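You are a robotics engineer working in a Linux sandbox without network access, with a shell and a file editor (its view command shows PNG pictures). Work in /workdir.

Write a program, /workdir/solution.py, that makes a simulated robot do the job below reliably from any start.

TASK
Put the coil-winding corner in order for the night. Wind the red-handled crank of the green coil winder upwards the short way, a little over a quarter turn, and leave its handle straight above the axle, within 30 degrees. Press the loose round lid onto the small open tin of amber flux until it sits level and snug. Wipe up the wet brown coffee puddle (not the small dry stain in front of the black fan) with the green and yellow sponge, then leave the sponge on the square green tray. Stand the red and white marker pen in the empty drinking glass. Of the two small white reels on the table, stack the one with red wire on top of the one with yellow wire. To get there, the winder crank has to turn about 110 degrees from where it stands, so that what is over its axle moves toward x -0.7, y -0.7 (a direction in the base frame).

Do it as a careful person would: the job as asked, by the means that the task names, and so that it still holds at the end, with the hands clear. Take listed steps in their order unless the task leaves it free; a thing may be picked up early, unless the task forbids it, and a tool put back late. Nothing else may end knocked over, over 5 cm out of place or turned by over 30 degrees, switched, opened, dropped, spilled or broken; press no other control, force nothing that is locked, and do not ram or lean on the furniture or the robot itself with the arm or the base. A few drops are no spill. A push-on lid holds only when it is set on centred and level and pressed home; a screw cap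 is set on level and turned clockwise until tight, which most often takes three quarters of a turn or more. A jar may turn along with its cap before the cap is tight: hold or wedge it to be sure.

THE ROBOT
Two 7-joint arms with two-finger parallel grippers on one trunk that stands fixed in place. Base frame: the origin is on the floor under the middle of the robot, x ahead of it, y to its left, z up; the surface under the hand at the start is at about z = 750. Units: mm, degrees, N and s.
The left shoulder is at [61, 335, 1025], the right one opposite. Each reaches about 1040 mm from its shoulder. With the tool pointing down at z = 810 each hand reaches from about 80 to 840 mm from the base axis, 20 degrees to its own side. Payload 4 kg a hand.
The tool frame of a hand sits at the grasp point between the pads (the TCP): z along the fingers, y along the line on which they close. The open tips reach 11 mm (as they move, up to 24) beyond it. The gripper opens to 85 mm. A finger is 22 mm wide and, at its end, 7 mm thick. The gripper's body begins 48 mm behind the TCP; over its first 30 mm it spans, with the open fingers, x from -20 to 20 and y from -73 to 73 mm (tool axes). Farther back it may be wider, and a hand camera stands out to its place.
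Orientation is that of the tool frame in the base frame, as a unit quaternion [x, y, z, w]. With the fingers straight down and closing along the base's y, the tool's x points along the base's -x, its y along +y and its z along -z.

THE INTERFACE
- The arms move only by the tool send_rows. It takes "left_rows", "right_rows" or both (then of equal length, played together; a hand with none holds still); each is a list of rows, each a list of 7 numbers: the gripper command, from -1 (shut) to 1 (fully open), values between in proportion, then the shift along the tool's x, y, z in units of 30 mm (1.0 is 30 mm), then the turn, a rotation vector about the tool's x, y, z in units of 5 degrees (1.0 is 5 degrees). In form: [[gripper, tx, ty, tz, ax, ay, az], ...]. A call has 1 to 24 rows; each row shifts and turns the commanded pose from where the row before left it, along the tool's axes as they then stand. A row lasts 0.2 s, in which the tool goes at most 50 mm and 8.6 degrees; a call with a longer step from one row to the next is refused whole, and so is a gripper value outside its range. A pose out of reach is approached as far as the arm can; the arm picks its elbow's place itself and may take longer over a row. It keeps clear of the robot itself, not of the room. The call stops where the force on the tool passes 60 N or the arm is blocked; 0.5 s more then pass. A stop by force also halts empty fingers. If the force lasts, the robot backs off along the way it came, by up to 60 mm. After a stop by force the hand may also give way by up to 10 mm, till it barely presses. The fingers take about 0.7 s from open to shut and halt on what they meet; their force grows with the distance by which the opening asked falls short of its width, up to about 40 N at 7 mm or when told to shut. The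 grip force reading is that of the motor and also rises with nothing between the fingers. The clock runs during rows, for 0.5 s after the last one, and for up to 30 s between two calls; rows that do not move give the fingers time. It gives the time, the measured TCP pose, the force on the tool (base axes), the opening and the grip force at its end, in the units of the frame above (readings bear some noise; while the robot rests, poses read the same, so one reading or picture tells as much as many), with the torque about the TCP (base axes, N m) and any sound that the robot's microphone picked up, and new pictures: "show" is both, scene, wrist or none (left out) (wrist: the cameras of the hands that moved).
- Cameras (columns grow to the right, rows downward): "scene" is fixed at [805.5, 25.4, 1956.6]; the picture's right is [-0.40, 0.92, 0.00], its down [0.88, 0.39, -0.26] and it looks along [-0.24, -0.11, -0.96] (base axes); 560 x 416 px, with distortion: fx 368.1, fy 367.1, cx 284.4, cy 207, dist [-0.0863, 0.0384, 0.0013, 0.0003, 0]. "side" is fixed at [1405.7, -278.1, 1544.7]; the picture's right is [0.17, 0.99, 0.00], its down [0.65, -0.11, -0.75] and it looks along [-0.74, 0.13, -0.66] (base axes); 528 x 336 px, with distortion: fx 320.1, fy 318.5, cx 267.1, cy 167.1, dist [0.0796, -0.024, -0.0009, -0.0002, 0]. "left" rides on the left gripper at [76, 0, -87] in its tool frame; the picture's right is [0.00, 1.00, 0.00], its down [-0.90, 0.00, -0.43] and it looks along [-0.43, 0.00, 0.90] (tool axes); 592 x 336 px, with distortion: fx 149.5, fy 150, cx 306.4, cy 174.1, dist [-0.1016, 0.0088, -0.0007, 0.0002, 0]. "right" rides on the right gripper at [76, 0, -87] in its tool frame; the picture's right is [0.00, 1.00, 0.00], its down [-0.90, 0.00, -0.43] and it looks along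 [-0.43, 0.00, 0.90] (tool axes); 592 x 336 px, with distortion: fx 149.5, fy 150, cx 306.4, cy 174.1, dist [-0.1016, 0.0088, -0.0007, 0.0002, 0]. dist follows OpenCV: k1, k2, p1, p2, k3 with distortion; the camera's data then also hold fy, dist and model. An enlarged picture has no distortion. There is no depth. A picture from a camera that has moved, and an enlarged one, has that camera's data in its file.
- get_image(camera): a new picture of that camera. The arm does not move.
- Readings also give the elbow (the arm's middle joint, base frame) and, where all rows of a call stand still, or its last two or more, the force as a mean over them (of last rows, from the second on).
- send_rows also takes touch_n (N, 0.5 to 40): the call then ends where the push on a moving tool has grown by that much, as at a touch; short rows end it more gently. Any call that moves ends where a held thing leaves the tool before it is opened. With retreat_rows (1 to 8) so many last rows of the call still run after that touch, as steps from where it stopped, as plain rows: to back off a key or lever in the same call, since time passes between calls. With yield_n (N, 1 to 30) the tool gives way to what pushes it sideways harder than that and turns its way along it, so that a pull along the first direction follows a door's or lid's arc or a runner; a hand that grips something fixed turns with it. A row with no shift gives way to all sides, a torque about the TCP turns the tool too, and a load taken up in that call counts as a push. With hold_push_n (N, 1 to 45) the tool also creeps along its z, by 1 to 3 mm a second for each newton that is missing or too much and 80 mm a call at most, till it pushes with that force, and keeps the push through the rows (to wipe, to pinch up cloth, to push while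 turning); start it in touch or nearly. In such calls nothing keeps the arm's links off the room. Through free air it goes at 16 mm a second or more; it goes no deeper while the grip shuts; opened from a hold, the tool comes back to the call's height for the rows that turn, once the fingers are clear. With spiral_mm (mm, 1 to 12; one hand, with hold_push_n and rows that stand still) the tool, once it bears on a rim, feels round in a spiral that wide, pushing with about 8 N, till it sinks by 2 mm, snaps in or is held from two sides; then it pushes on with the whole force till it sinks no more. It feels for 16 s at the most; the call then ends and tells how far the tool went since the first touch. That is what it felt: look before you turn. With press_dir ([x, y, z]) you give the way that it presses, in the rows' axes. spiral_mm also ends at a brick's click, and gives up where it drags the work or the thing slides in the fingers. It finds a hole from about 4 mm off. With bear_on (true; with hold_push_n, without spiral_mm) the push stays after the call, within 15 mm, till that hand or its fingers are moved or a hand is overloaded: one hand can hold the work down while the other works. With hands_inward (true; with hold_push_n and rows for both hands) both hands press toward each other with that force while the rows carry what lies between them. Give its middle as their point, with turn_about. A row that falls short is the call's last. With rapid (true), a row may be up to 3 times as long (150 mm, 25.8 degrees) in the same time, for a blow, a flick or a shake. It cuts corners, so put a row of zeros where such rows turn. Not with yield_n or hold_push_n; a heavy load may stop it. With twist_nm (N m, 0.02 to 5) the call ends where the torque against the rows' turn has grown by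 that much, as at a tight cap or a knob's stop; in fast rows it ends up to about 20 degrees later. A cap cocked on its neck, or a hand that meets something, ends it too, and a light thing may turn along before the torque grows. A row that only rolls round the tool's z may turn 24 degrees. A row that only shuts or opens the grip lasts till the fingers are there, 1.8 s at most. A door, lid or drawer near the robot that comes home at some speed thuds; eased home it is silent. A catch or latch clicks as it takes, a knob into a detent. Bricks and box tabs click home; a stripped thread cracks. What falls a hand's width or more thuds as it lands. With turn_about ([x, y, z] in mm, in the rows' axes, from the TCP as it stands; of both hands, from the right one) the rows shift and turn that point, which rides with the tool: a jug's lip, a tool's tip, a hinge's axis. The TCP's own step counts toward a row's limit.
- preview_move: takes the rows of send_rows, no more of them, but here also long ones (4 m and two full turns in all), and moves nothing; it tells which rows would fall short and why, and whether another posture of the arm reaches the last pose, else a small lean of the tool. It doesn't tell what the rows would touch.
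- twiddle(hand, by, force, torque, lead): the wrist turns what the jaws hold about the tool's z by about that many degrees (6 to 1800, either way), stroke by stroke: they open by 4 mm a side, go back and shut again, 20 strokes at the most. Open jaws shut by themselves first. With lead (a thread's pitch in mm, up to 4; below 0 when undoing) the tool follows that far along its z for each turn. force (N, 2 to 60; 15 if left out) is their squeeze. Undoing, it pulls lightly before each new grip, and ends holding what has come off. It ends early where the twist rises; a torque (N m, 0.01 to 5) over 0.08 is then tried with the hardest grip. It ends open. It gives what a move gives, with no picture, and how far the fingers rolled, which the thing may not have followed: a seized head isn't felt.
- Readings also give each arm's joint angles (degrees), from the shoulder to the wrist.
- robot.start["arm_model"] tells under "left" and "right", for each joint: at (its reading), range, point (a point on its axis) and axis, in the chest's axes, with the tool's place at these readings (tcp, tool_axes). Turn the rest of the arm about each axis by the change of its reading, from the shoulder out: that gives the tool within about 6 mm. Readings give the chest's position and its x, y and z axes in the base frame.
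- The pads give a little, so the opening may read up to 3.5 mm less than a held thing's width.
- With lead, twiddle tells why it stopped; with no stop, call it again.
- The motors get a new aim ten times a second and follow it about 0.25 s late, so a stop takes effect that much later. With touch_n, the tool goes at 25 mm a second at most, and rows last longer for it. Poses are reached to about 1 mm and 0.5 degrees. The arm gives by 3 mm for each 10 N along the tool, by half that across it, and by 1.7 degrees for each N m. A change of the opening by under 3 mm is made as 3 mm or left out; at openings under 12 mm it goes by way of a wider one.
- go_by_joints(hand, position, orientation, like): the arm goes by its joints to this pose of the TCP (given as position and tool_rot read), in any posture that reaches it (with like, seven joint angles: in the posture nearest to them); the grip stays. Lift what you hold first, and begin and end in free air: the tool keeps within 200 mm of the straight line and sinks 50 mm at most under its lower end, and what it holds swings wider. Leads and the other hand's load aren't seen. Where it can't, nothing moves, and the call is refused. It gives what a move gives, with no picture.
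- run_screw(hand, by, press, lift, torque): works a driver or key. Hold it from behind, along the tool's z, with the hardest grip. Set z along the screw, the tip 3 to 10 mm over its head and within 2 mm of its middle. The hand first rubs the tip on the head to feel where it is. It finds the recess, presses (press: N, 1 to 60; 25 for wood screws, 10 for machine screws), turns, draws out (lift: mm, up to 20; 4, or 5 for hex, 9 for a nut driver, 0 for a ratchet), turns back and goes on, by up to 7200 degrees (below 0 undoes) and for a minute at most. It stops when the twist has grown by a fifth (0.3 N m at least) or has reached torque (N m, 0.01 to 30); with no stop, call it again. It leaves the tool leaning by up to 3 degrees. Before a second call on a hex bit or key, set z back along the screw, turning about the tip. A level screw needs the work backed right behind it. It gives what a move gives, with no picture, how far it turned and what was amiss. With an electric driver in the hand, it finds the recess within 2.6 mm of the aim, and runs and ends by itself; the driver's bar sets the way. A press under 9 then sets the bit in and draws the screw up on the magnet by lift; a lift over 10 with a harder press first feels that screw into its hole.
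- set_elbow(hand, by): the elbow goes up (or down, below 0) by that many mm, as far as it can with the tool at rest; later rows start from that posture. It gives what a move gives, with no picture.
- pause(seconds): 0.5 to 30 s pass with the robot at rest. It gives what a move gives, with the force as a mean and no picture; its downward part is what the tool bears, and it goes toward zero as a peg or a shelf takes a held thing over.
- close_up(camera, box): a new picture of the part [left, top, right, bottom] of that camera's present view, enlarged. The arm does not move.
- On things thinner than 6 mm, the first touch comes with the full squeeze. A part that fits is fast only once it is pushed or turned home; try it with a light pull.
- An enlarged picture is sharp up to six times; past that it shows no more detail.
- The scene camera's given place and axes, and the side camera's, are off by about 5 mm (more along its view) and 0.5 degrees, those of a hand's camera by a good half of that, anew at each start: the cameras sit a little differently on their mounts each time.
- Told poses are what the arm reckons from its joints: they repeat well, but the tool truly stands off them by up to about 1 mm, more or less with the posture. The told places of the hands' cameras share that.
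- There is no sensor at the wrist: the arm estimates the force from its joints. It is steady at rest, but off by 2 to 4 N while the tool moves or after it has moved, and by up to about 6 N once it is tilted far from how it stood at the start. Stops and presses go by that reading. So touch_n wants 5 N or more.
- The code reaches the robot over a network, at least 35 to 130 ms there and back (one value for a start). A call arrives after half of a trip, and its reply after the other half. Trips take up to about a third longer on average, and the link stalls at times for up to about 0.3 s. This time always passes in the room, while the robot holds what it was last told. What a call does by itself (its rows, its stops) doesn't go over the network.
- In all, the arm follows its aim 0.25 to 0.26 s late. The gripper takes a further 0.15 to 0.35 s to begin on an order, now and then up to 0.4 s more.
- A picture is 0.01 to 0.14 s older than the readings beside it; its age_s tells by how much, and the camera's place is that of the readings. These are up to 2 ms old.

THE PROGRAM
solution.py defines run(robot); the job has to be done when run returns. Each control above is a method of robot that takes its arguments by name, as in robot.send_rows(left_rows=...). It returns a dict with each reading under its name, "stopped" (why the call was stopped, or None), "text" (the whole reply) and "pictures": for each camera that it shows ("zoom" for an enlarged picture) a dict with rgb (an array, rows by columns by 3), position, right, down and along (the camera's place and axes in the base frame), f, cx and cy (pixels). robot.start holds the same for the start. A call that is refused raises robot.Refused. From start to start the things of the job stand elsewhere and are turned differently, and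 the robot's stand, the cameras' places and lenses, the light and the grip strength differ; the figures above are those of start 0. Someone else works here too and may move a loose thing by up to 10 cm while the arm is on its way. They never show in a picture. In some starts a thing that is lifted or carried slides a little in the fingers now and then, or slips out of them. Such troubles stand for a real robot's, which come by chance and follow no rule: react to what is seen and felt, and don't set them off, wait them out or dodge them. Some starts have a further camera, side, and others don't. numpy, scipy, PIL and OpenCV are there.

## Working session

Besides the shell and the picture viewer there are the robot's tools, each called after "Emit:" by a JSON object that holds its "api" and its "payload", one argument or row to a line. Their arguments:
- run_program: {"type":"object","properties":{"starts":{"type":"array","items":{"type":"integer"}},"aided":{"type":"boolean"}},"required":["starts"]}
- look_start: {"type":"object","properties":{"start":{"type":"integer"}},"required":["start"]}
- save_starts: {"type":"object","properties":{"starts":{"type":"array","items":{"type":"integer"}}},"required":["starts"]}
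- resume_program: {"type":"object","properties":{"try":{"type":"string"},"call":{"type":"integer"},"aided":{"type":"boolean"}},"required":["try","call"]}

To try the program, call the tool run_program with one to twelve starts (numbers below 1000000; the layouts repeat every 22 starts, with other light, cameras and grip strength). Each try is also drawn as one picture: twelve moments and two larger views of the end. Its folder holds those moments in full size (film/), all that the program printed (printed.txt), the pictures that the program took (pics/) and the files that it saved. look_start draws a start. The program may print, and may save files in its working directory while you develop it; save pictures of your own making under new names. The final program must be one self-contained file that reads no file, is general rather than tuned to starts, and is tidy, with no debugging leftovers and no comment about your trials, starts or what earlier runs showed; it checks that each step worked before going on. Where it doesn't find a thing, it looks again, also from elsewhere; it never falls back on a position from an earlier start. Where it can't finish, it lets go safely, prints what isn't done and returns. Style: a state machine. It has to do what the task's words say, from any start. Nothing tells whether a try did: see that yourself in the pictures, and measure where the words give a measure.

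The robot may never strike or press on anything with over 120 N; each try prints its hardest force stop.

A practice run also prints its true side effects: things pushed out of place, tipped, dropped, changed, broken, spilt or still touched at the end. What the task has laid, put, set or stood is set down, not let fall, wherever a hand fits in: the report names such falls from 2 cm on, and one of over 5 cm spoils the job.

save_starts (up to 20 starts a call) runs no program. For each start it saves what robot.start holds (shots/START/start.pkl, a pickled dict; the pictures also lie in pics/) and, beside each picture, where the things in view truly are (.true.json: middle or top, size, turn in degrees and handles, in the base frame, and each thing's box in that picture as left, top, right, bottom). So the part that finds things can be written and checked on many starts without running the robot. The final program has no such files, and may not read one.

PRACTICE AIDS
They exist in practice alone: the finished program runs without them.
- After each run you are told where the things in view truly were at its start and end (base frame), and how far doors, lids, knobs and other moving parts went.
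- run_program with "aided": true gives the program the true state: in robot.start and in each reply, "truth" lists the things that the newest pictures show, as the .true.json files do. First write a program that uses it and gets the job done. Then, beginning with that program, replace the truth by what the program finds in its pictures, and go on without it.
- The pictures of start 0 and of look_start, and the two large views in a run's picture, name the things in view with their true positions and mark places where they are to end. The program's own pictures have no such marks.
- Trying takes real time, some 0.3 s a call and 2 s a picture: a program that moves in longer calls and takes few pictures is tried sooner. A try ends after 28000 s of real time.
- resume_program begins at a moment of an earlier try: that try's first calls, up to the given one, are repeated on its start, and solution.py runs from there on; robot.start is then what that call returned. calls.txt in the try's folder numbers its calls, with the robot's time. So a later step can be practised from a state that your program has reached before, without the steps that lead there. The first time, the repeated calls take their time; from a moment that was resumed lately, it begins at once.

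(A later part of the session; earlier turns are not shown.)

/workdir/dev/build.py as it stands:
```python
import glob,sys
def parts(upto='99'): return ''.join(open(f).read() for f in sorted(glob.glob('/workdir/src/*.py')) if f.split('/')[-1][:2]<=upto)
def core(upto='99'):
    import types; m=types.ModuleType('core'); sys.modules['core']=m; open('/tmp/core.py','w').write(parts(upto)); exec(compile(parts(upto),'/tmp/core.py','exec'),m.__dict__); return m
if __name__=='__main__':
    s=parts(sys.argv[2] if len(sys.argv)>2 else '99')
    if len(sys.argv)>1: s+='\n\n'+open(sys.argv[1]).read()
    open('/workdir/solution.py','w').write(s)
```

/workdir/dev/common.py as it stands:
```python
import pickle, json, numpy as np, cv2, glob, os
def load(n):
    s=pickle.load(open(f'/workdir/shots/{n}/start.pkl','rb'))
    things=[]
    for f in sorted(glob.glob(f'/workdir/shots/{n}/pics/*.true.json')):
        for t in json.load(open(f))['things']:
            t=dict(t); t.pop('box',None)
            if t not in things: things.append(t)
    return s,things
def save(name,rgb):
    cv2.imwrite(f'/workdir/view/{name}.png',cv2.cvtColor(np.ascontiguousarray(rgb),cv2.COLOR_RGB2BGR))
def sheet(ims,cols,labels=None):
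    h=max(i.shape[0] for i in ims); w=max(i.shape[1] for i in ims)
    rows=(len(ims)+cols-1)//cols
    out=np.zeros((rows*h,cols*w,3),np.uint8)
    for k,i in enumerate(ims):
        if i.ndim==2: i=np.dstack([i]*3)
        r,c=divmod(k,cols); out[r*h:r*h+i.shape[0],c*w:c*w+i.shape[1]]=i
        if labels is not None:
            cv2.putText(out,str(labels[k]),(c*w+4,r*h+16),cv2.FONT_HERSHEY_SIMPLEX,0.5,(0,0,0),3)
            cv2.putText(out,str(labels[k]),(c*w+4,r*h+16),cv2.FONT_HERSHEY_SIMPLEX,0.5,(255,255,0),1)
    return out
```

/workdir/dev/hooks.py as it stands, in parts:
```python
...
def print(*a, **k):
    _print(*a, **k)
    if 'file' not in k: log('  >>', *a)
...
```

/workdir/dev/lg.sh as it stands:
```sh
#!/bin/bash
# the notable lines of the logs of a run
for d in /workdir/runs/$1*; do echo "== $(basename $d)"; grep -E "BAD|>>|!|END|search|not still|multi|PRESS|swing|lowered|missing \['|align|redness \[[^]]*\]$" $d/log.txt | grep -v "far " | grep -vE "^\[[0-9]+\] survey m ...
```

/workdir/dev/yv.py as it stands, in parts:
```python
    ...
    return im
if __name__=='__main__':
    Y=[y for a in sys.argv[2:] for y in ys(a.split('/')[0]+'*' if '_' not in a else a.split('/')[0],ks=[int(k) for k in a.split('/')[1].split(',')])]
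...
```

Emit:
{"api": "run_program", "payload": {
  "starts": [68,69,70,71,72,75,76,77,79,80,81,82],
  "aided": true
}}

```text
start 68: the program ran to its end; ended at 315 s after 208 calls; force stops 0; side effects: none; picture: runs/015_start68/film.png
truly, at the start (base frame, mm): winder crank middle [561.0, 297.0, 839.0], turned to 70.0 degrees (shut 0.0, open 360.0); flux tin middle [707.0, -292.0, 761.0], turned 162.0 degrees; sponge middle [587.0, 50.0, 766.0]; pin tray middle [731.0, -153.0, 760.0], turned -159.0 degrees; marker pen middle [885.0, -460.0, 759.0], turned 60.0 degrees; rinsing glass middle [878.0, -301.0, 796.0], turned -110.0 degrees; wire reel middle [395.0, 93.0, 768.0], turned -72.0 degrees; wire reel middle [496.0, 207.0, 768.0], turned 123.0 degrees; flux tin lid middle [573.0, -134.0, 754.0], turned -45.0 degrees; copper wire spool middle [673.0, 331.0, 812.0], turned to 0.0 degrees (shut 0.0, open 360.0); fan rotor middle [768.0, 146.0, 842.0], turned to 0.0 degrees (shut 0.0, open 360.0)
truly, at the end (base frame, mm): winder crank middle [549.0, 285.0, 862.0], turned to 180.1 degrees (shut 0.0, open 360.0); flux tin middle [708.0, -292.0, 761.0], turned 162.0 degrees; sponge middle [730.0, -154.0, 768.0]; pin tray middle [730.0, -153.0, 760.0], turned -159.0 degrees; marker pen middle [878.0, -299.0, 829.0], turned -69.0 degrees; rinsing glass middle [878.0, -301.0, 796.0], turned -110.0 degrees; wire reel middle [495.0, 207.0, 804.0], turned -51.0 degrees; wire reel middle [496.0, 207.0, 768.0], turned 123.0 degrees; alcohol dispenser middle [615.0, 502.0, 793.0], turned -45.0 degrees; copper wire spool middle [673.0, 331.0, 812.0], turned to 25.7 degrees (shut 0.0, open 360.0); fume fan plug middle [756.0, 500.0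, 795.0], turned -45.0 degrees
truly, parts that move: winder crank turns from 0 (shut) to 360 (open) degrees: 70 at the start, 69.9 to 180.1 on the way, 180.1 at the end; copper wire spool turns from 0 (shut) to 360 (open) degrees: 0 at the start, 0 to 25.7 on the way, 25.7 at the end; fan rotor turns from 0 (shut) to 360 (open) degrees: 0 at the start, 0 to 0 on the way, 0 at the end; counter reset button slides from 0 (shut) to 2 (open) mm: -0 at the start, -0 to -0 on the way, -0 at the end; fume fan switch turns from 8 (shut) to -8 (open) degrees: 8 at the start, 8 to 8 on the way, 8 at the end; soldering station heater switch turns from 8 (shut) to -8 (open) degrees: 8 at the start, 8 to 8 on the way, 8 at the end; heat dial turns from -120 (shut) to 120 (open) degrees: -60 at the start, -60 to -60 on the way, -60 at the end; volts dial turns from -120 (shut) to 120 (open) degrees: 0 at the start, 0 to 0 on the way, 0 at the end

start 69: the program ran to its end; ended at 323 s after 207 calls; force stops 0; side effects: none; picture: runs/015_start69/film.png
truly, at the start (base frame, mm): winder crank middle [525.0, 261.0, 839.0], turned to 70.0 degrees (shut 0.0, open 360.0); flux tin middle [511.0, -81.0, 761.0], turned -62.0 degrees; sponge middle [571.0, 18.0, 766.0]; pin tray middle [690.0, -193.0, 760.0], turned -131.0 degrees; marker pen middle [900.0, -547.0, 759.0], turned -12.0 degrees; rinsing glass middle [912.0, -372.0, 796.0], turned 172.0 degrees; wire reel middle [463.0, 79.0, 768.0], turned -17.0 degrees; wire reel middle [438.0, 334.0, 768.0], turned -20.0 degrees; counter reset button middle [505.0, 265.0, 876.0], slid to -0.0 (shut 0.0, open 2.0); copper wire spool middle [638.0, 296.0, 812.0], turned to 0.0 degrees (shut 0.0, open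 360.0); fan rotor middle [733.0, 111.0, 842.0], turned to 0.0 degrees (shut 0.0, open 360.0); fume fan middle [725.0, 103.0, 829.0], turned -45.0 degrees; flux tin lid middle [537.0, -169.0, 754.0], turned -45.0 degrees; fume fan switch middle [698.0, 76.0, 780.0], turned to 8.0 degrees (shut 8.0, open -8.0); fume fan cord middle [699.0, 313.0, 762.0]; alcohol dispenser middle [580.0, 467.0, 793.0], turned -45.0 degrees
truly, at the end (base frame, mm): winder crank middle [516.0, 252.0, 862.0], turned to 172.1 degrees (shut 0.0, open 360.0); flux tin middle [512.0, -81.0, 761.0], turned -61.0 degrees; sponge middle [689.0, -195.0, 768.0]; pin tray middle [689.0, -195.0, 760.0], turned -131.0 degrees; marker pen middle [909.0, -372.0, 829.0], turned 24.0 degrees; rinsing glass middle [912.0, -372.0, 796.0], turned 172.0 degrees; wire reel middle [439.0, 333.0, 804.0], turned 5.0 degrees; wire reel middle [438.0, 334.0, 768.0], turned -20.0 degrees; counter reset button middle [505.0, 265.0, 876.0], slid to -0.0 (shut 0.0, open 2.0); alcohol dispenser middle [580.0, 467.0, 793.0], turned -45.0 degrees; copper wire spool middle [638.0, 296.0, 812.0], turned to 25.4 degrees (shut 0.0, open 360.0); fume fan plug middle [720.0, 465.0, 795.0], turned -45.0 degrees
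truly, parts that move: winder crank turns from 0 (shut) to 360 (open) degrees: 70 at the start, 69.9 to 178.3 on the way, 172.1 at the end; counter reset button slides from 0 (shut) to 2 (open) mm: -0 at the start, -0 to -0 on the way, -0 at the end; copper wire spool turns from 0 (shut) to 360 (open) degrees: 0 at the start, 0 to 25.4 on the way, 25.4 at the end; fan rotor turns from 0 (shut) to 360 (open) degrees: 0 at the start, 0 to 0 on the way, 0 at the end; fume fan switch turns from 8 (shut) to -8 (open) degrees: 8 at the start, 8 to 8 on the way, 8 at the end; soldering station heater switch turns from 8 (shut) to -8 (open) degrees: 8 at the start, 8 to 8 on the way, 8 at the end; heat dial turns from -120 (shut) to 120 (open) degrees: -60 at the start, -60 to -60 on the way, -60 at the end; volts dial turns from -120 (shut) to 120 (open) degrees: 0 at the start, 0 to 0 on the way, 0 at the end

start 70: the program ran to its end; ended at 285 s after 191 calls; force stops 0; side effects: none; picture: runs/015_start70/film.png
truly, at the start (base frame, mm): winder crank middle [490.0, 297.0, 839.0], turned to 70.0 degrees (shut 0.0, open 360.0); flux tin middle [645.0, -117.0, 761.0], turned -146.0 degrees; sponge middle [515.0, 68.0, 766.0]; pin tray middle [597.0, -216.0, 760.0], turned -132.0 degrees; marker pen middle [708.0, -220.0, 759.0], turned -136.0 degrees; rinsing glass middle [796.0, -292.0, 796.0], turned -92.0 degrees; wire reel middle [271.0, 23.0, 768.0], turned -125.0 degrees; wire reel middle [367.0, 124.0, 768.0], turned 66.0 degrees; counter reset button middle [470.0, 301.0, 876.0], slid to -0.0 (shut 0.0, open 2.0); flux tin lid middle [502.0, -134.0, 754.0], turned -45.0 degrees; copper wire spool middle [602.0, 331.0, 812.0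], turned to 0.0 degrees (shut 0.0, open 360.0); fan rotor middle [697.0, 146.0, 842.0], turned to 0.0 degrees (shut 0.0, open 360.0); fume fan switch middle [663.0, 112.0, 780.0], turned to 8.0 degrees (shut 8.0, open -8.0); fume fan middle [689.0, 138.0, 829.0], turned -45.0 degrees; fume fan cord middle [663.0, 348.0, 762.0]; soldering iron cord middle [733.0, -80.0, 757.0]
truly, at the end (base frame, mm): winder crank middle [479.0, 285.0, 862.0], turned to 179.7 degrees (shut 0.0, open 360.0); flux tin middle [645.0, -117.0, 761.0], turned -146.0 degrees; sponge middle [596.0, -218.0, 768.0]; pin tray middle [595.0, -217.0, 760.0], turned -133.0 degrees; marker pen middle [797.0, -287.0, 829.0], turned 55.0 degrees; rinsing glass middle [796.0, -292.0, 796.0], turned -92.0 degrees; wire reel middle [368.0, 124.0, 804.0], turned -74.0 degrees; wire reel middle [367.0, 124.0, 768.0], turned 66.0 degrees; counter reset button middle [470.0, 301.0, 876.0], slid to -0.0 (shut 0.0, open 2.0); alcohol dispenser middle [544.0, 502.0, 793.0], turned -45.0 degrees; copper wire spool middle [602.0, 331.0, 812.0], turned to 26.1 degrees (shut 0.0, open 360.0); fume fan plug middle [685.0, 500.0, 795.0], turned -45.0 degrees; fume fan cord middle [663.0, 348.0, 762.0]
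truly, parts that move: winder crank turns from 0 (shut) to 360 (open) degrees: 70 at the start, 70 to 179.7 on the way, 179.7 at the end; counter reset button slides from 0 (shut) to 2 (open) mm: -0 at the start, -0 to -0 on the way, -0 at the end; copper wire spool turns from 0 (shut) to 360 (open) degrees: 0 at the start, 0 to 26.1 on the way, 26.1 at the end; fan rotor turns from 0 (shut) to 360 (open) degrees: 0 at the start, 0 to 0 on the way, 0 at the end; fume fan switch turns from 8 (shut) to -8 (open) degrees: 8 at the start, 8 to 8 on the way, 8 at the end; soldering station heater switch turns from 8 (shut) to -8 (open) degrees: 8 at the start, 8 to 8 on the way, 8 at the end; heat dial turns from -120 (shut) to 120 (open) degrees: -60 at the start, -60 to -60 on the way, -60 at the end; volts dial turns from -120 (shut) to 120 (open) degrees: 0 at the start, 0 to 0 on the way, 0 at the end

start 71: the program ran to its end; ended at 285 s after 231 calls; force stops 0; side effects: none; picture: runs/015_start71/film.png
truly, at the start (base frame, mm): winder crank middle [606.0, -187.0, 839.0], turned to 70.0 degrees (shut 0.0, open 360.0); flux tin middle [438.0, -500.0, 761.0], turned 41.0 degrees; sponge middle [490.0, -392.0, 766.0]; pin tray middle [385.0, -630.0, 760.0], turned -90.0 degrees; marker pen middle [334.0, -1024.0, 759.0], turned 149.0 degrees; rinsing glass middle [409.0, -844.0, 796.0], turned 114.0 degrees; wire reel middle [503.0, -224.0, 768.0], turned -24.0 degrees; wire reel middle [388.0, -162.0, 768.0], turned -12.0 degrees; counter reset button middle [595.0, -170.0, 876.0], slid to -0.0 (shut 0.0, open 2.0); flux tin lid middle [310.0, -500.0, 754.0], turned -90.0 degrees; soldering station heater switch middle [603.0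, -588.0, 829.0], turned to 8.0 degrees (shut 8.0, open -8.0); heat dial middle [605.0, -642.0, 834.0], turned to -60.0 degrees (shut -120.0, open 120.0); soldering iron cord middle [511.0, -625.0, 757.0]; soldering station power switch middle [576.0, -592.0, 786.0], turned to 8.0 degrees (shut 8.0, open -8.0); copper wire spool middle [710.0, -242.0, 812.0], turned to 0.0 degrees (shut 0.0, open 360.0); fan rotor middle [646.0, -440.0, 842.0], turned to 0.0 degrees (shut 0.0, open 360.0)
truly, at the end (base frame, mm): winder crank middle [590.0, -187.0, 862.0], turned to 181.3 degrees (shut 0.0, open 360.0); flux tin middle [438.0, -500.0, 761.0], turned 41.0 degrees; sponge middle [385.0, -631.0, 768.0]; pin tray middle [385.0, -630.0, 760.0], turned -91.0 degrees; marker pen middle [411.0, -844.0, 829.0], turned 2.0 degrees; rinsing glass middle [409.0, -844.0, 796.0], turned 114.0 degrees; wire reel middle [388.0, -162.0, 804.0], turned -10.0 degrees; wire reel middle [388.0, -162.0, 768.0], turned -12.0 degrees; soldering station heater switch middle [603.0, -588.0, 829.0], turned to 8.0 degrees (shut 8.0, open -8.0); fan rotor middle [646.0, -440.0, 842.0], turned to 0.0 degrees (shut 0.0, open 360.0); heat dial middle [605.0, -642.0, 834.0], turned to -60.0 degrees (shut -120.0, open 120.0); flux tin lid middle [310.0, -500.0, 754.0], turned -90.0 degrees; soldering station power switch middle [576.0, -592.0, 786.0], turned to 8.0 degrees (shut 8.0, open -8.0); fume fan switch middle [598.0, -440.0, 780.0], turned to 8.0 degrees (shut 8.0, open -8.0); soldering iron cord middle [511.0, -625.0, 757.0]; fume fan middle [635.0, -440.0, 829.0], turned -90.0 degrees
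truly, parts that move: winder crank turns from 0 (shut) to 360 (open) degrees: 70 at the start, 69.5 to 181.3 on the way, 181.3 at the end; counter reset button slides from 0 (shut) to 2 (open) mm: -0 at the start, -0 to -0 on the way, -0 at the end; soldering station heater switch turns from 8 (shut) to -8 (open) degrees: 8 at the start, 8 to 8 on the way, 8 at the end; heat dial turns from -120 (shut) to 120 (open) degrees: -60 at the start, -60 to -60 on the way, -60 at the end; soldering station power switch turns from 8 (shut) to -8 (open) degrees: 8 at the start, 8 to 8 on the way, 8 at the end; copper wire spool turns from 0 (shut) to 360 (open) degrees: 0 at the start, 0 to 27.2 on the way, 27.2 at the end; fan rotor turns from 0 (shut) to 360 (open) degrees: 0 at the start, 0 to 0 on the way, 0 at the end; fume fan switch turns from 8 (shut) to -8 (open) degrees: 8 at the start, 8 to 8 on the way, 8 at the end
TAKE_LID: no hand can get at the lid
TAKE_LID: no hand can get at the lid
TAKE_LID: no hand can get at the lid
TAKE_LID: no hand can get at the lid
TAKE_LID: no hand can get at the lid
TAKE_LID: no hand can get at the lid
TAKE_LID: no hand can get at the lid
Not done: press the lid onto the tin

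start 72: the program ran to its end; ended at 282 s after 198 calls; force stops 0; side effects: none; picture: runs/015_start72/film.png
truly, at the start (base frame, mm): winder crank middle [525.0, 261.0, 839.0], turned to 70.0 degrees (shut 0.0, open 360.0); flux tin middle [590.0, -75.0, 761.0], turned 56.0 degrees; sponge middle [540.0, 10.0, 766.0]; pin tray middle [716.0, -192.0, 760.0], turned -148.0 degrees; marker pen middle [846.0, -365.0, 759.0], turned 55.0 degrees; rinsing glass middle [926.0, -397.0, 796.0], turned -127.0 degrees; wire reel middle [320.0, 26.0, 768.0], turned 42.0 degrees; wire reel middle [361.0, 122.0, 768.0], turned 145.0 degrees; counter reset button middle [505.0, 265.0, 876.0], slid to -0.0 (shut 0.0, open 2.0); flux tin lid middle [537.0, -169.0, 754.0], turned -45.0 degrees; copper wire spool middle [638.0, 296.0, 812.0], turned to 0.0 degrees (shut 0.0, open 360.0); fan rotor middle [733.0, 111.0, 842.0], turned to 0.0 degrees (shut 0.0, open 360.0); alcohol dispenser middle [580.0, 467.0, 793.0], turned -45.0 degrees
truly, at the end (base frame, mm): winder crank middle [514.0, 250.0, 862.0], turned to 178.0 degrees (shut 0.0, open 360.0); flux tin middle [590.0, -76.0, 761.0], turned 56.0 degrees; sponge middle [715.0, -195.0, 768.0]; pin tray middle [714.0, -194.0, 760.0], turned -149.0 degrees; marker pen middle [924.0, -393.0, 829.0], turned -49.0 degrees; rinsing glass middle [926.0, -397.0, 796.0], turned -127.0 degrees; wire reel middle [361.0, 122.0, 804.0], turned 71.0 degrees; wire reel middle [361.0, 122.0, 768.0], turned 145.0 degrees; counter reset button middle [505.0, 265.0, 876.0], slid to -0.0 (shut 0.0, open 2.0); alcohol dispenser middle [580.0, 467.0, 793.0], turned -45.0 degrees; copper wire spool middle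 [638.0, 296.0, 812.0], turned to 25.2 degrees (shut 0.0, open 360.0); fume fan plug middle [720.0, 465.0, 795.0], turned -45.0 degrees
truly, parts that move: winder crank turns from 0 (shut) to 360 (open) degrees: 70 at the start, 69.8 to 178 on the way, 178 at the end; counter reset button slides from 0 (shut) to 2 (open) mm: -0 at the start, -0 to -0 on the way, -0 at the end; copper wire spool turns from 0 (shut) to 360 (open) degrees: 0 at the start, 0 to 25.2 on the way, 25.2 at the end; fan rotor turns from 0 (shut) to 360 (open) degrees: 0 at the start, 0 to 0 on the way, 0 at the end; fume fan switch turns from 8 (shut) to -8 (open) degrees: 8 at the start, 8 to 8 on the way, 8 at the end; soldering station heater switch turns from 8 (shut) to -8 (open) degrees: 8 at the start, 8 to 8 on the way, 8 at the end; heat dial turns from -120 (shut) to 120 (open) degrees: -60 at the start, -60 to -60 on the way, -60 at the end; volts dial turns from -120 (shut) to 120 (open) degrees: 0 at the start, 0 to 0 on the way, 0 at the end

start 75: the program ran to its end; ended at 288 s after 198 calls; force stops 0; side effects: none; picture: runs/015_start75/film.png
truly, at the start (base frame, mm): winder crank middle [561.0, 226.0, 839.0], turned to 70.0 degrees (shut 0.0, open 360.0); flux tin middle [677.0, -120.0, 761.0], turned 125.0 degrees; sponge middle [605.0, -23.0, 766.0]; pin tray middle [729.0, -249.0, 760.0], turned 9.0 degrees; marker pen middle [854.0, -500.0, 759.0], turned -117.0 degrees; rinsing glass middle [936.0, -381.0, 796.0], turned -47.0 degrees; wire reel middle [484.0, 99.0, 768.0], turned -40.0 degrees; wire reel middle [324.0, 17.0, 768.0], turned -101.0 degrees; counter reset button middle [541.0, 230.0, 876.0], slid to -0.0 (shut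 0.0, open 2.0); flux tin lid middle [573.0, -205.0, 754.0], turned -45.0 degrees
truly, at the end (base frame, mm): winder crank middle [548.0, 214.0, 862.0], turned to 184.4 degrees (shut 0.0, open 360.0); flux tin middle [677.0, -120.0, 761.0], turned 126.0 degrees; sponge middle [728.0, -251.0, 768.0]; pin tray middle [728.0, -249.0, 760.0], turned 9.0 degrees; marker pen middle [936.0, -384.0, 829.0], turned -42.0 degrees; rinsing glass middle [936.0, -381.0, 796.0], turned -47.0 degrees; wire reel middle [324.0, 16.0, 804.0], turned -145.0 degrees; wire reel middle [324.0, 17.0, 768.0], turned -101.0 degrees; counter reset button middle [541.0, 230.0, 876.0], slid to -0.0 (shut 0.0, open 2.0); alcohol dispenser middle [615.0, 432.0, 793.0], turned -45.0 degrees
truly, parts that move: winder crank turns from 0 (shut) to 360 (open) degrees: 70 at the start, 70 to 184.4 on the way, 184.4 at the end; counter reset button slides from 0 (shut) to 2 (open) mm: -0 at the start, -0 to -0 on the way, -0 at the end; copper wire spool turns from 0 (shut) to 360 (open) degrees: 0 at the start, 0 to 26.6 on the way, 26.6 at the end; fan rotor turns from 0 (shut) to 360 (open) degrees: 0 at the start, 0 to 0 on the way, 0 at the end; fume fan switch turns from 8 (shut) to -8 (open) degrees: 8 at the start, 8 to 8 on the way, 8 at the end; soldering station heater switch turns from 8 (shut) to -8 (open) degrees: 8 at the start, 8 to 8 on the way, 8 at the end; heat dial turns from -120 (shut) to 120 (open) degrees: -60 at the start, -60 to -60 on the way, -60 at the end; volts dial turns from -120 (shut) to 120 (open) degrees: 0 at the start, 0 to 0 on the way, 0 at the end

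start 76: the program ran to its end; ended at 316 s after 225 calls; force stops 0; side effects: none; picture: runs/015_start76/film.png
truly, at the start (base frame, mm): winder crank middle [525.0, 261.0, 839.0], turned to 70.0 degrees (shut 0.0, open 360.0); flux tin middle [727.0, -177.0, 761.0], turned 129.0 degrees; sponge middle [556.0, -9.0, 766.0]; pin tray middle [613.0, -276.0, 760.0], turned 175.0 degrees; marker pen middle [759.0, -370.0, 759.0], turned -10.0 degrees; rinsing glass middle [911.0, -449.0, 796.0], turned -156.0 degrees; wire reel middle [330.0, 64.0, 768.0], turned 116.0 degrees; wire reel middle [407.0, 180.0, 768.0], turned -69.0 degrees; counter reset button middle [506.0, 265.0, 876.0], slid to -0.0 (shut 0.0, open 2.0); copper wire spool middle [638.0, 296.0, 812.0], turned to 0.0 degrees (shut 0.0, open 360.0); fan rotor middle [733.0, 110.0, 842.0], turned to 0.0 degrees (shut 0.0, open 360.0); flux tin lid middle [537.0, -170.0, 754.0], turned -45.0 degrees; fume fan switch middle [698.0, 76.0, 780.0], turned to 8.0 degrees (shut 8.0, open -8.0); fume fan middle [725.0, 103.0, 829.0], turned -45.0 degrees; fume fan cord middle [699.0, 313.0, 762.0]
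truly, at the end (base frame, mm): winder crank middle [514.0, 249.0, 862.0], turned to 181.8 degrees (shut 0.0, open 360.0); flux tin middle [728.0, -177.0, 761.0], turned 129.0 degrees; sponge middle [611.0, -275.0, 768.0]; pin tray middle [611.0, -276.0, 760.0], turned 175.0 degrees; marker pen middle [908.0, -448.0, 829.0], turned 24.0 degrees; rinsing glass middle [911.0, -449.0, 796.0], turned -156.0 degrees; wire reel middle [407.0, 181.0, 804.0], turned 163.0 degrees; wire reel middle [407.0, 180.0, 768.0], turned -69.0 degrees; counter reset button middle [506.0, 265.0, 876.0], slid to -0.0 (shut 0.0, open 2.0); alcohol dispenser middle [580.0, 467.0, 793.0], turned -45.0 degrees; copper wire spool middle [638.0, 296.0, 812.0], turned to 26.1 degrees (shut 0.0, open 360.0); fume fan plug middle [721.0, 465.0, 795.0], turned -45.0 degrees
truly, parts that move: winder crank turns from 0 (shut) to 360 (open) degrees: 70 at the start, 69.9 to 181.8 on the way, 181.8 at the end; counter reset button slides from 0 (shut) to 2 (open) mm: -0 at the start, -0 to -0 on the way, -0 at the end; copper wire spool turns from 0 (shut) to 360 (open) degrees: 0 at the start, 0 to 26.1 on the way, 26.1 at the end; fan rotor turns from 0 (shut) to 360 (open) degrees: 0 at the start, 0 to 0 on the way, 0 at the end; fume fan switch turns from 8 (shut) to -8 (open) degrees: 8 at the start, 8 to 8 on the way, 8 at the end; soldering station heater switch turns from 8 (shut) to -8 (open) degrees: 8 at the start, 8 to 8 on the way, 8 at the end; heat dial turns from -120 (shut) to 120 (open) degrees: -60 at the start, -60 to -60 on the way, -60 at the end; volts dial turns from -120 (shut) to 120 (open) degrees: 0 at the start, 0 to 0 on the way, 0 at the end
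SET_LID: the lid slipped out of the fingers

start 77: the program ran to its end; ended at 298 s after 222 calls; force stops 0; side effects: none; picture: runs/015_start77/film.png
truly, at the start (base frame, mm): winder crank middle [490.0, 296.0, 839.0], turned to 70.0 degrees (shut 0.0, open 360.0); flux tin middle [445.0, -87.0, 761.0], turned -127.0 degrees; sponge middle [494.0, 45.0, 766.0]; pin tray middle [654.0, -155.0, 760.0], turned 24.0 degrees; marker pen middle [722.0, -387.0, 759.0], turned -48.0 degrees; rinsing glass middle [792.0, -339.0, 796.0], turned 166.0 degrees; wire reel middle [443.0, 161.0, 768.0], turned -116.0 degrees; wire reel middle [268.0, 105.0, 768.0], turned 49.0 degrees; counter reset button middle [470.0, 301.0, 876.0], slid to -0.0 (shut 0.0, open 2.0); copper wire spool middle [602.0, 331.0, 812.0], turned to 0.0 degrees (shut 0.0, open 360.0); flux tin lid middle [502.0, -134.0, 754.0], turned -45.0 degrees; fan rotor middle [697.0, 146.0, 842.0], turned to 0.0 degrees (shut 0.0, open 360.0); fume fan middle [689.0, 138.0, 829.0], turned -45.0 degrees; fume fan cord middle [663.0, 348.0, 762.0]; fume fan switch middle [663.0, 112.0, 780.0], turned to 8.0 degrees (shut 8.0, open -8.0); alcohol dispenser middle [544.0, 502.0, 793.0], turned -45.0 degrees
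truly, at the end (base frame, mm): winder crank middle [478.0, 285.0, 862.0], turned to 181.5 degrees (shut 0.0, open 360.0); flux tin middle [446.0, -87.0, 761.0], turned -128.0 degrees; sponge middle [652.0, -154.0, 768.0]; pin tray middle [652.0, -156.0, 760.0], turned 24.0 degrees; marker pen middle [787.0, -343.0, 829.0], turned 55.0 degrees; rinsing glass middle [792.0, -339.0, 796.0], turned 166.0 degrees; wire reel middle [268.0, 105.0, 804.0], turned -123.0 degrees; wire reel middle [268.0, 105.0, 768.0], turned 49.0 degrees; counter reset button middle [470.0, 301.0, 876.0], slid to -0.0 (shut 0.0, open 2.0); alcohol dispenser middle [544.0, 502.0, 793.0], turned -45.0 degrees; copper wire spool middle [602.0, 331.0, 812.0], turned to 28.2 degrees (shut 0.0, open 360.0); fume fan plug middle [685.0, 500.0, 795.0], turned -45.0 degrees; fume fan cord middle [663.0, 348.0, 762.0]
truly, parts that move: winder crank turns from 0 (shut) to 360 (open) degrees: 70 at the start, 69.3 to 181.5 on the way, 181.5 at the end; counter reset button slides from 0 (shut) to 2 (open) mm: -0 at the start, -0 to -0 on the way, -0 at the end; copper wire spool turns from 0 (shut) to 360 (open) degrees: 0 at the start, 0 to 28.2 on the way, 28.2 at the end; fan rotor turns from 0 (shut) to 360 (open) degrees: 0 at the start, 0 to 0 on the way, 0 at the end; fume fan switch turns from 8 (shut) to -8 (open) degrees: 8 at the start, 8 to 8 on the way, 8 at the end; soldering station heater switch turns from 8 (shut) to -8 (open) degrees: 8 at the start, 8 to 8 on the way, 8 at the end; heat dial turns from -120 (shut) to 120 (open) degrees: -60 at the start, -60 to -60 on the way, -60 at the end; volts dial turns from -120 (shut) to 120 (open) degrees: 0 at the start, 0 to 0 on the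 way, 0 at the end
STAND_PEN: the pen slipped out of the fingers

start 79: the program ran to its end; ended at 286 s after 197 calls; force stops 0; side effects: none; picture: runs/015_start79/film.png
truly, at the start (base frame, mm): winder crank middle [656.0, 313.0, 839.0], turned to 70.0 degrees (shut 0.0, open 360.0); flux tin middle [455.0, 19.0, 761.0], turned 103.0 degrees; sponge middle [500.0, 120.0, 766.0]; pin tray middle [443.0, -149.0, 760.0], turned 74.0 degrees; marker pen middle [477.0, -492.0, 759.0], turned 40.0 degrees; rinsing glass middle [496.0, -384.0, 796.0], turned 179.0 degrees; wire reel middle [535.0, 306.0, 768.0], turned 169.0 degrees; wire reel middle [413.0, 289.0, 768.0], turned -111.0 degrees; counter reset button middle [645.0, 330.0, 876.0], slid to -0.0 (shut 0.0, open 2.0); heat dial middle [655.0, -142.0, 834.0], turned to -60.0 degrees (shut -120.0, open 120.0); soldering station heater switch middle [653.0, -88.0, 829.0], turned to 8.0 degrees (shut 8.0, open -8.0); soldering iron cord middle [561.0, -125.0, 757.0]; flux tin lid middle [360.0, 0.0, 754.0], turned -90.0 degrees; copper wire spool middle [760.0, 258.0, 812.0], turned to 0.0 degrees (shut 0.0, open 360.0); soldering iron middle [654.0, -245.0, 790.0], turned -90.0 degrees; fan rotor middle [696.0, 60.0, 842.0], turned to 0.0 degrees (shut 0.0, open 360.0)
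truly, at the end (base frame, mm): winder crank middle [640.0, 313.0, 862.0], turned to 181.0 degrees (shut 0.0, open 360.0); flux tin middle [456.0, 18.0, 761.0], turned 103.0 degrees; sponge middle [444.0, -150.0, 768.0]; pin tray middle [443.0, -150.0, 760.0], turned 74.0 degrees; marker pen middle [497.0, -379.0, 829.0], turned -78.0 degrees; rinsing glass middle [496.0, -384.0, 796.0], turned 179.0 degrees; wire reel middle [414.0, 288.0, 804.0], turned 174.0 degrees; wire reel middle [413.0, 289.0, 768.0], turned -111.0 degrees; volts dial middle [606.0, -444.0, 805.0], turned to 0.0 degrees (shut -120.0, open 120.0); counter reset button middle [645.0, 330.0, 876.0], slid to -0.0 (shut 0.0, open 2.0); arm switch middle [585.0, -628.0, 800.0], turned to 8.0 degrees (shut 8.0, open -8.0); power lead middle [618.0, -551.0, 786.0]; power lead middle [620.0, -561.0, 788.0]; auto switch middle [585.0, -662.0, 800.0], turned to 8.0 degrees (shut 8.0, open -8.0); driver power plug middle [653.0, -626.0, 817.0], turned -90.0 degrees; supply power switch middle [611.0, -399.0, 780.0], turned to 8.0 degrees (shut 8.0, open -8.0)
truly, parts that move: winder crank turns from 0 (shut) to 360 (open) degrees: 70 at the start, 69.9 to 181 on the way, 181 at the end; counter reset button slides from 0 (shut) to 2 (open) mm: -0 at the start, -0 to -0 on the way, -0 at the end; heat dial turns from -120 (shut) to 120 (open) degrees: -60 at the start, -60 to -60 on the way, -60 at the end; soldering station heater switch turns from 8 (shut) to -8 (open) degrees: 8 at the start, 8 to 8 on the way, 8 at the end; copper wire spool turns from 0 (shut) to 360 (open) degrees: 0 at the start, 0 to 27.9 on the way, 27.9 at the end; fan rotor turns from 0 (shut) to 360 (open) degrees: 0 at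 the start, 0 to 0 on the way, 0 at the end; soldering station power switch turns from 8 (shut) to -8 (open) degrees: 8 at the start, 8 to 8 on the way, 8 at the end; volts dial turns from -120 (shut) to 120 (open) degrees: 0 at the start, 0 to 0 on the way, 0 at the end

start 80: the program ran to its end; ended at 304 s after 203 calls; force stops 0; side effects: none; picture: runs/015_start80/film.png
truly, at the start (base frame, mm): winder crank middle [561.0, 296.0, 839.0], turned to 70.0 degrees (shut 0.0, open 360.0); flux tin middle [633.0, -32.0, 761.0], turned -133.0 degrees; sponge middle [587.0, 49.0, 766.0]; pin tray middle [715.0, -182.0, 760.0], turned -48.0 degrees; marker pen middle [882.0, -397.0, 759.0], turned 178.0 degrees; rinsing glass middle [915.0, -280.0, 796.0], turned 134.0 degrees; wire reel middle [663.0, 87.0, 768.0], turned -31.0 degrees; wire reel middle [498.0, 433.0, 768.0], turned -69.0 degrees; counter reset button middle [541.0, 301.0, 876.0], slid to -0.0 (shut 0.0, open 2.0); flux tin lid middle [573.0, -134.0, 754.0], turned -45.0 degrees; copper wire spool middle [673.0, 331.0, 812.0], turned to 0.0 degrees (shut 0.0, open 360.0); fan rotor middle [768.0, 146.0, 842.0], turned to 0.0 degrees (shut 0.0, open 360.0); fume fan switch middle [734.0, 112.0, 780.0], turned to 8.0 degrees (shut 8.0, open -8.0); fume fan middle [760.0, 138.0, 829.0], turned -45.0 degrees
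truly, at the end (base frame, mm): winder crank middle [548.0, 284.0, 862.0], turned to 184.8 degrees (shut 0.0, open 360.0); flux tin middle [634.0, -32.0, 761.0], turned -133.0 degrees; sponge middle [714.0, -184.0, 768.0]; pin tray middle [713.0, -182.0, 760.0], turned -49.0 degrees; marker pen middle [919.0, -278.0, 829.0], turned 48.0 degrees; rinsing glass middle [915.0, -280.0, 796.0], turned 134.0 degrees; wire reel middle [498.0, 434.0, 804.0], turned -12.0 degrees; wire reel middle [498.0, 433.0, 768.0], turned -69.0 degrees; counter reset button middle [541.0, 301.0, 876.0], slid to -0.0 (shut 0.0, open 2.0); alcohol dispenser middle [615.0, 502.0, 793.0], turned -45.0 degrees; copper wire spool middle [673.0, 331.0, 812.0], turned to 27.6 degrees (shut 0.0, open 360.0); fume fan plug middle [756.0, 500.0, 795.0], turned -45.0 degrees
truly, parts that move: winder crank turns from 0 (shut) to 360 (open) degrees: 70 at the start, 69.9 to 184.8 on the way, 184.8 at the end; counter reset button slides from 0 (shut) to 2 (open) mm: -0 at the start, -0 to -0 on the way, -0 at the end; copper wire spool turns from 0 (shut) to 360 (open) degrees: 0 at the start, 0 to 27.6 on the way, 27.6 at the end; fan rotor turns from 0 (shut) to 360 (open) degrees: 0 at the start, 0 to 0 on the way, 0 at the end; fume fan switch turns from 8 (shut) to -8 (open) degrees: 8 at the start, 8 to 8 on the way, 8 at the end; soldering station heater switch turns from 8 (shut) to -8 (open) degrees: 8 at the start, 8 to 8 on the way, 8 at the end; heat dial turns from -120 (shut) to 120 (open) degrees: -60 at the start, -60 to -60 on the way, -60 at the end; volts dial turns from -120 (shut) to 120 (open) degrees: 0 at the start, 0 to 0 on the way, 0 at the end

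start 81: the program ran to its end; ended at 292 s after 206 calls; force stops 0; side effects: none; picture: runs/015_start81/film.png
truly, at the start (base frame, mm): winder crank middle [556.0, -187.0, 839.0], turned to 70.0 degrees (shut 0.0, open 360.0); flux tin middle [447.0, -476.0, 761.0], turned 8.0 degrees; sponge middle [405.0, -362.0, 766.0]; pin tray middle [325.0, -638.0, 760.0], turned 174.0 degrees; marker pen middle [369.0, -796.0, 759.0], turned 78.0 degrees; rinsing glass middle [336.0, -942.0, 796.0], turned 96.0 degrees; wire reel middle [250.0, -414.0, 768.0], turned 173.0 degrees; wire reel middle [631.0, -79.0, 768.0], turned 149.0 degrees; fan rotor middle [596.0, -440.0, 842.0], turned to 0.0 degrees (shut 0.0, open 360.0); soldering station heater switch middle [553.0, -588.0, 829.0], turned to 8.0 degrees (shut 8.0, open -8.0); counter reset button middle [545.0, -170.0, 876.0], slid to -0.0 (shut 0.0, open 2.0); heat dial middle [555.0, -642.0, 834.0], turned to -60.0 degrees (shut -120.0, open 120.0); fume fan switch middle [548.0, -440.0, 780.0], turned to 8.0 degrees (shut 8.0, open -8.0); fume fan middle [585.0, -440.0, 829.0], turned -90.0 degrees; flux tin lid middle [260.0, -500.0, 754.0], turned -90.0 degrees; soldering iron cord middle [461.0, -625.0, 757.0]
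truly, at the end (base frame, mm): winder crank middle [539.0, -187.0, 862.0], turned to 184.1 degrees (shut 0.0, open 360.0); flux tin middle [447.0, -477.0, 761.0], turned 9.0 degrees; sponge middle [327.0, -637.0, 768.0]; pin tray middle [327.0, -637.0, 760.0], turned 174.0 degrees; marker pen middle [336.0, -942.0, 829.0], turned 6.0 degrees; rinsing glass middle [336.0, -942.0, 796.0], turned 96.0 degrees; wire reel middle [631.0, -80.0, 804.0], turned -157.0 degrees; wire reel middle [631.0, -79.0, 768.0], turned 149.0 degrees; soldering station heater switch middle [553.0, -588.0, 829.0], turned to 8.0 degrees (shut 8.0, open -8.0); fan rotor middle [596.0, -440.0, 842.0], turned to 0.0 degrees (shut 0.0, open 360.0); heat dial middle [555.0, -642.0, 834.0], turned to -60.0 degrees (shut -120.0, open 120.0); flux tin lid middle [447.0, -477.0, 771.0], turned -78.0 degrees; fume fan middle [585.0, -440.0, 829.0], turned -90.0 degrees; soldering iron cord middle [461.0, -625.0, 757.0]; soldering station middle [584.0, -625.0, 787.0], turned -90.0 degrees; soldering iron middle [554.0, -745.0, 790.0], turned -90.0 degrees
truly, parts that move: winder crank turns from 0 (shut) to 360 (open) degrees: 70 at the start, 69.9 to 184.1 on the way, 184.1 at the end; fan rotor turns from 0 (shut) to 360 (open) degrees: 0 at the start, 0 to 0 on the way, 0 at the end; soldering station heater switch turns from 8 (shut) to -8 (open) degrees: 8 at the start, 8 to 8 on the way, 8 at the end; counter reset button slides from 0 (shut) to 2 (open) mm: -0 at the start, -0 to -0 on the way, -0 at the end; heat dial turns from -120 (shut) to 120 (open) degrees: -60 at the start, -60 to -60 on the way, -60 at the end; fume fan switch turns from 8 (shut) to -8 (open) degrees: 8 at the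 start, 8 to 8 on the way, 8 at the end; soldering station power switch turns from 8 (shut) to -8 (open) degrees: 8 at the start, 8 to 8 on the way, 8 at the end; copper wire spool turns from 0 (shut) to 360 (open) degrees: 0 at the start, 0 to 27.2 on the way, 27.2 at the end

start 82: the program ran to its end; ended at 295 s after 190 calls; force stops 0; side effects: none; picture: runs/015_start82/film.png
truly, at the start (base frame, mm): winder crank middle [806.0, 163.0, 839.0], turned to 70.0 degrees (shut 0.0, open 360.0); flux tin middle [649.0, -134.0, 761.0], turned 94.0 degrees; sponge middle [656.0, -19.0, 766.0]; pin tray middle [559.0, -284.0, 760.0], turned -115.0 degrees; marker pen middle [576.0, -566.0, 759.0], turned 46.0 degrees; rinsing glass middle [529.0, -418.0, 796.0], turned -25.0 degrees; wire reel middle [828.0, 90.0, 768.0], turned 121.0 degrees; wire reel middle [847.0, 337.0, 768.0], turned -173.0 degrees; flux tin lid middle [510.0, -150.0, 754.0], turned -90.0 degrees
truly, at the end (base frame, mm): winder crank middle [794.0, 163.0, 862.0], turned to 166.7 degrees (shut 0.0, open 360.0); flux tin middle [650.0, -134.0, 761.0], turned 94.0 degrees; sponge middle [557.0, -282.0, 768.0]; pin tray middle [557.0, -283.0, 760.0], turned -115.0 degrees; marker pen middle [530.0, -417.0, 829.0], turned 64.0 degrees; rinsing glass middle [529.0, -418.0, 796.0], turned -24.0 degrees; wire reel middle [847.0, 337.0, 804.0], turned 23.0 degrees; wire reel middle [847.0, 337.0, 768.0], turned -173.0 degrees
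truly, parts that move: winder crank turns from 0 (shut) to 360 (open) degrees: 70 at the start, 69.3 to 175.7 on the way, 166.7 at the end; counter reset button slides from 0 (shut) to 2 (open) mm: -0 at the start, -0 to -0 on the way, -0 at the end; copper wire spool turns from 0 (shut) to 360 (open) degrees: 0 at the start, 0 to 26.5 on the way, 26.5 at the end; fan rotor turns from 0 (shut) to 360 (open) degrees: 0 at the start, 0 to 0 on the way, 0 at the end; fume fan switch turns from 8 (shut) to -8 (open) degrees: 8 at the start, 8 to 8 on the way, 8 at the end; soldering station heater switch turns from 8 (shut) to -8 (open) degrees: 8 at the start, 8 to 8 on the way, 8 at the end; heat dial turns from -120 (shut) to 120 (open) degrees: -60 at the start, -60 to -60 on the way, -60 at the end; volts dial turns from -120 (shut) to 120 (open) degrees: 0 at the start, 0 to 0 on the way, 0 at the end
```

```bash
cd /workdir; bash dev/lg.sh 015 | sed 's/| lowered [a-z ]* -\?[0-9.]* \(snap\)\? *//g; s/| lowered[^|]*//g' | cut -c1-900
```

```text
== 015_start68
align 4 [0.8, -2.3, 1.2] 0.48| PRESS| redness [0.22, -0.22]|END t=314 real=837 cpu=79 []|
== 015_start69
align 6 [-0.4, 1.3, 1.7] 0.28| redness [0.22, -0.24]| swing-rise right LOADED|END t=323 real=793 cpu=71 []|
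== 015_start70
align 4 [1.3, 0.6, 6.8] 0.12| redness [-0.33, 0.4]|END t=283 real=717 cpu=77 []|
== 015_start71
align 7 [1.0, 1.1, 2.7] 0.31| >> TAKE_LID: no hand can get at the lid| >> TAKE_LID: no hand can get at the lid| >> TAKE_LID: no hand can get at the lid| >> TAKE_LID: no hand can get at the lid| >> TAKE_LID: no hand can get at the lid| >> TAKE_LID: no hand can get at the lid| >> TAKE_LID: no hand can get at the lid| redness [0.22, -0.23]| >> Not done: press the lid onto the tin|END t=284 real=798 cpu=87 ['press the lid onto the tin']|
== 015_start72
align 6 [-1.8, 5.1, -7.3] 0.53| PRESS| redness [-0.22, 0.21]| 40 held red reel w0.59 o0.80 c0.16 s0.91 multi 0.61 by [0.4, 0.3, 1.2] -0deg e[0.4, 0.7, 0.1] tilt1|END t=281 real=677 cpu=58 []|
== 015_start75
align 5 [2.9, 0.1, 4.0] 0.45| PRESS| redness [0.35, -0.39]|END t=287 real=714 cpu=66 []|
== 015_start76
align 5 [-0.2, -0.3, -3.4] 0.27| ! 97.0 [] stopped in row 8 (right hand): the held thing left the tool; the commanded pose is now the| >> SET_LID: the lid slipped out of the fingers| search lid scene True [604.6, -179.1, 750.0] 13| PRESS| redness [-0.33, 0.33]|END t=315 real=775 cpu=83 []|
== 015_start77
align 4 [-0.7, -0.6, -7.0] 0.31| ! 202.3 [] stopped in row 5 (right hand): the held thing left the tool; the commanded pose is now the| >> STAND_PEN: the pen slipped out of the fingers| search pen scene True [710.0, -386.7, 750.0] e[-2.4, 3.1, 0.0] 32| redness [0.23, -0.22]|END t=297 real=755 cpu=72 []|
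== 015_start79
 swing-rise left | swing left 8s |align 4 [-1.1, -2.9, -12.5] 0.59| redness [0.23, -0.24]|END t=285 real=735 cpu=56 []|
== 015_start80
align 3 [-0.0, 0.3, 0.1] 0.32| redness [0.22, -0.21]|END t=303 real=783 cpu=64 []|
== 015_start81
align 6 [-2.3, -2.8, 10.0] 0.73| search tin scene False False False 8|[7] survey missing ['tin'] doubts [] wet 854 redness [0.0, 0.01]| search tin right False False False 9| search tin left False False False 10| redness [0.23, -0.2]|END t=291 real=712 cpu=54 []|
== 015_start82
align 7 [-1.3, 4.1, -2.9] 0.45| redness [0.28, -0.29]|END t=294 real=727 cpu=57 []|
```

```bash
cd /workdir/dev; cat > cl.py <<'E'
"""clutter map of a run: cl.py RUN_startS"""
from yv import *
def clutter_im(run):
    F=pickle.load(open(f'/workdir/runs/{run}/first.pkl','rb')); h=F['heights']
    im=cv2.applyColorMap((h.astype(float)*255/190).astype(np.uint8),cv2.COLORMAP_VIRIDIS)[::-1,::-1]; im=cv2.resize(im,None,fx=2.4,fy=2.4,interpolation=0)
    for n,(p,R) in F['poses'].items():
        u=(int((1250-p[1])/5*2.4),int((1080-p[0])/5*2.4)); cv2.circle(im,u,13,(0,0,255),1); cv2.putText(im,n[:4],(u[0]-14,u[1]-15),0,.4,(255,255,255))
    return im[...,::-1].copy(),F
if __name__=='__main__': save('z',np.vstack([clutter_im(r)[0] for r in sys.argv[1:]]))
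E
python3 cl.py 015_start71 015_start81; sed -n 1,22p ../runs/015_start71/log.txt | cut -c1-120
```

```text
calib left [-1.8, -1.2, 5.3]
calib right [2.1, -2.3, 2.3]
  1 far winder r w0.57 o0.48 c0.74 s0.47 e[-1.4, -0.2] crank 110/110 
  2 far tray r w0.74 o0.61 c1.00 s1.00 e[0.3, 0.6, -0.0] 
  3 far sponge r w0.77 o0.65 c1.00 s1.00 e[-0.4, 0.4, 0.0] 
  4 far tin r w0.91 o0.86 c1.00 s1.00 e[0.9, 0.9, 0.0] 
  5 far lid r w0.31 o0.02 c0.91 s1.00 e[328.2, -491.8, 0.5] BAD
  6 far pen r w0.73 o0.66 c0.87 s1.00 e[0.4, -1.0, -0.0] 
  7 far glass r w0.79 o0.79 c0.79 s1.00 e[1.3, 0.8, -0.0] 
  8 far red reel r w0.75 o0.71 c0.84 s1.00 e[-0.3, 1.0, -0.0] 
  9 far yellow reel r w0.73 o0.67 c0.86 s1.00 e[-0.9, 0.7, 0.0] 
align 7 [1.0, 1.1, 2.7] 0.31
  wet scene 1106 
[8] survey missing [] doubts [] wet 1106 redness [0.0, 0.0]
[8] TURN_CRANK
  10 look winder r w0.54 o0.35 c0.92 s0.99 e[-0.5, 0.3] crank 110/110 
  11 look winder r w0.71 o0.64 c0.85 s0.80 e[-1.0, -0.3] crank 0/-1 
[74] TAKE_LID
  >> TAKE_LID: no hand can get at the lid
  wet scene 1101 
[79] survey missing [] doubts [] wet 1101 redness [0.0, 0.0]
[79] TAKE_LID
```

View /workdir/view/z.png

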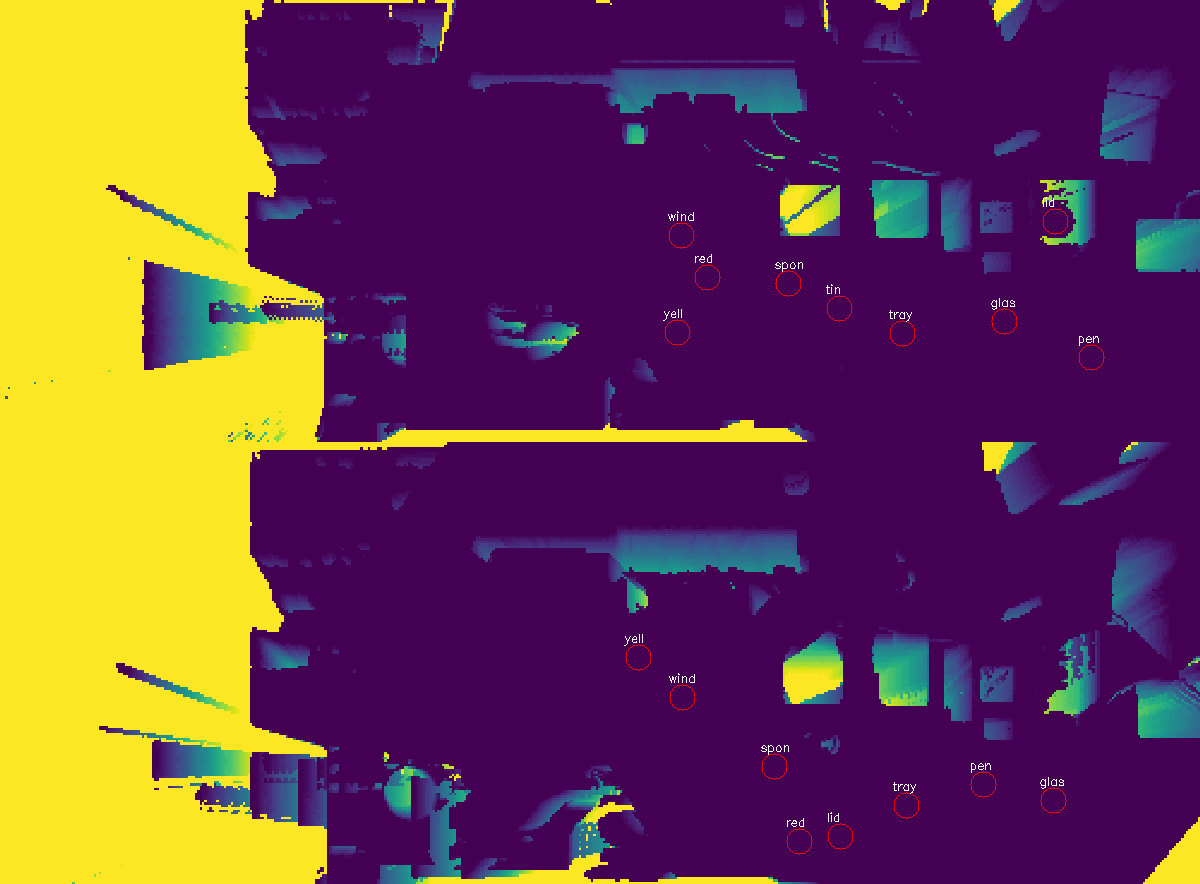

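```bash
cd /workdir/dev; ls ../runs/015_start71/pics | head -40 | tr '\n' ' '; python3 yv.py 600 015_start81/8; python3 - <<'E'
from yv import *
from PIL import Image
fs=sorted(glob.glob('/workdir/runs/015_start71/film/*.png')); print(len(fs),fs[:3])
a=np.array(Image.open('/workdir/view/z.png').convert('RGB')); b=np.array(Image.open(fs[4]).convert('RGB')); print(b.shape)
save('z',sheet([a,cv2.resize(b,None,fx=600/b.shape[1],fy=600/b.shape[1])],2))
E
```

```text
000_left.json 000_left.png 000_right.json 000_right.png 000_scene.json 000_scene.png 000_side.json 000_side.png 001_zoom.json 001_zoom.png 002_zoom.json 002_zoom.png 003_zoom.json 003_zoom.png 004_zoom.json 004_zoom.png 005_zoom.json 005_zoom.png 011_zoom.json 011_zoom.png 012_zoom.json 012_zoom.png 013_zoom.json 013_zoom.png 014_zoom.json 014_zoom.png 015_zoom.json 015_zoom.png 016_zoom.json 016_zoom.png 017_zoom.json 017_zoom.png 018_zoom.json 018_zoom.png 019_zoom.json 019_zoom.png 020_zoom.json 020_zoom.png 022_zoom.json 022_zoom.png 12 ['/workdir/runs/015_start71/film/00_0s.png', '/workdir/runs/015_start71/film/01_45s.png', '/workdir/runs/015_start71/film/02_57s.png']
(400, 640, 3)
```

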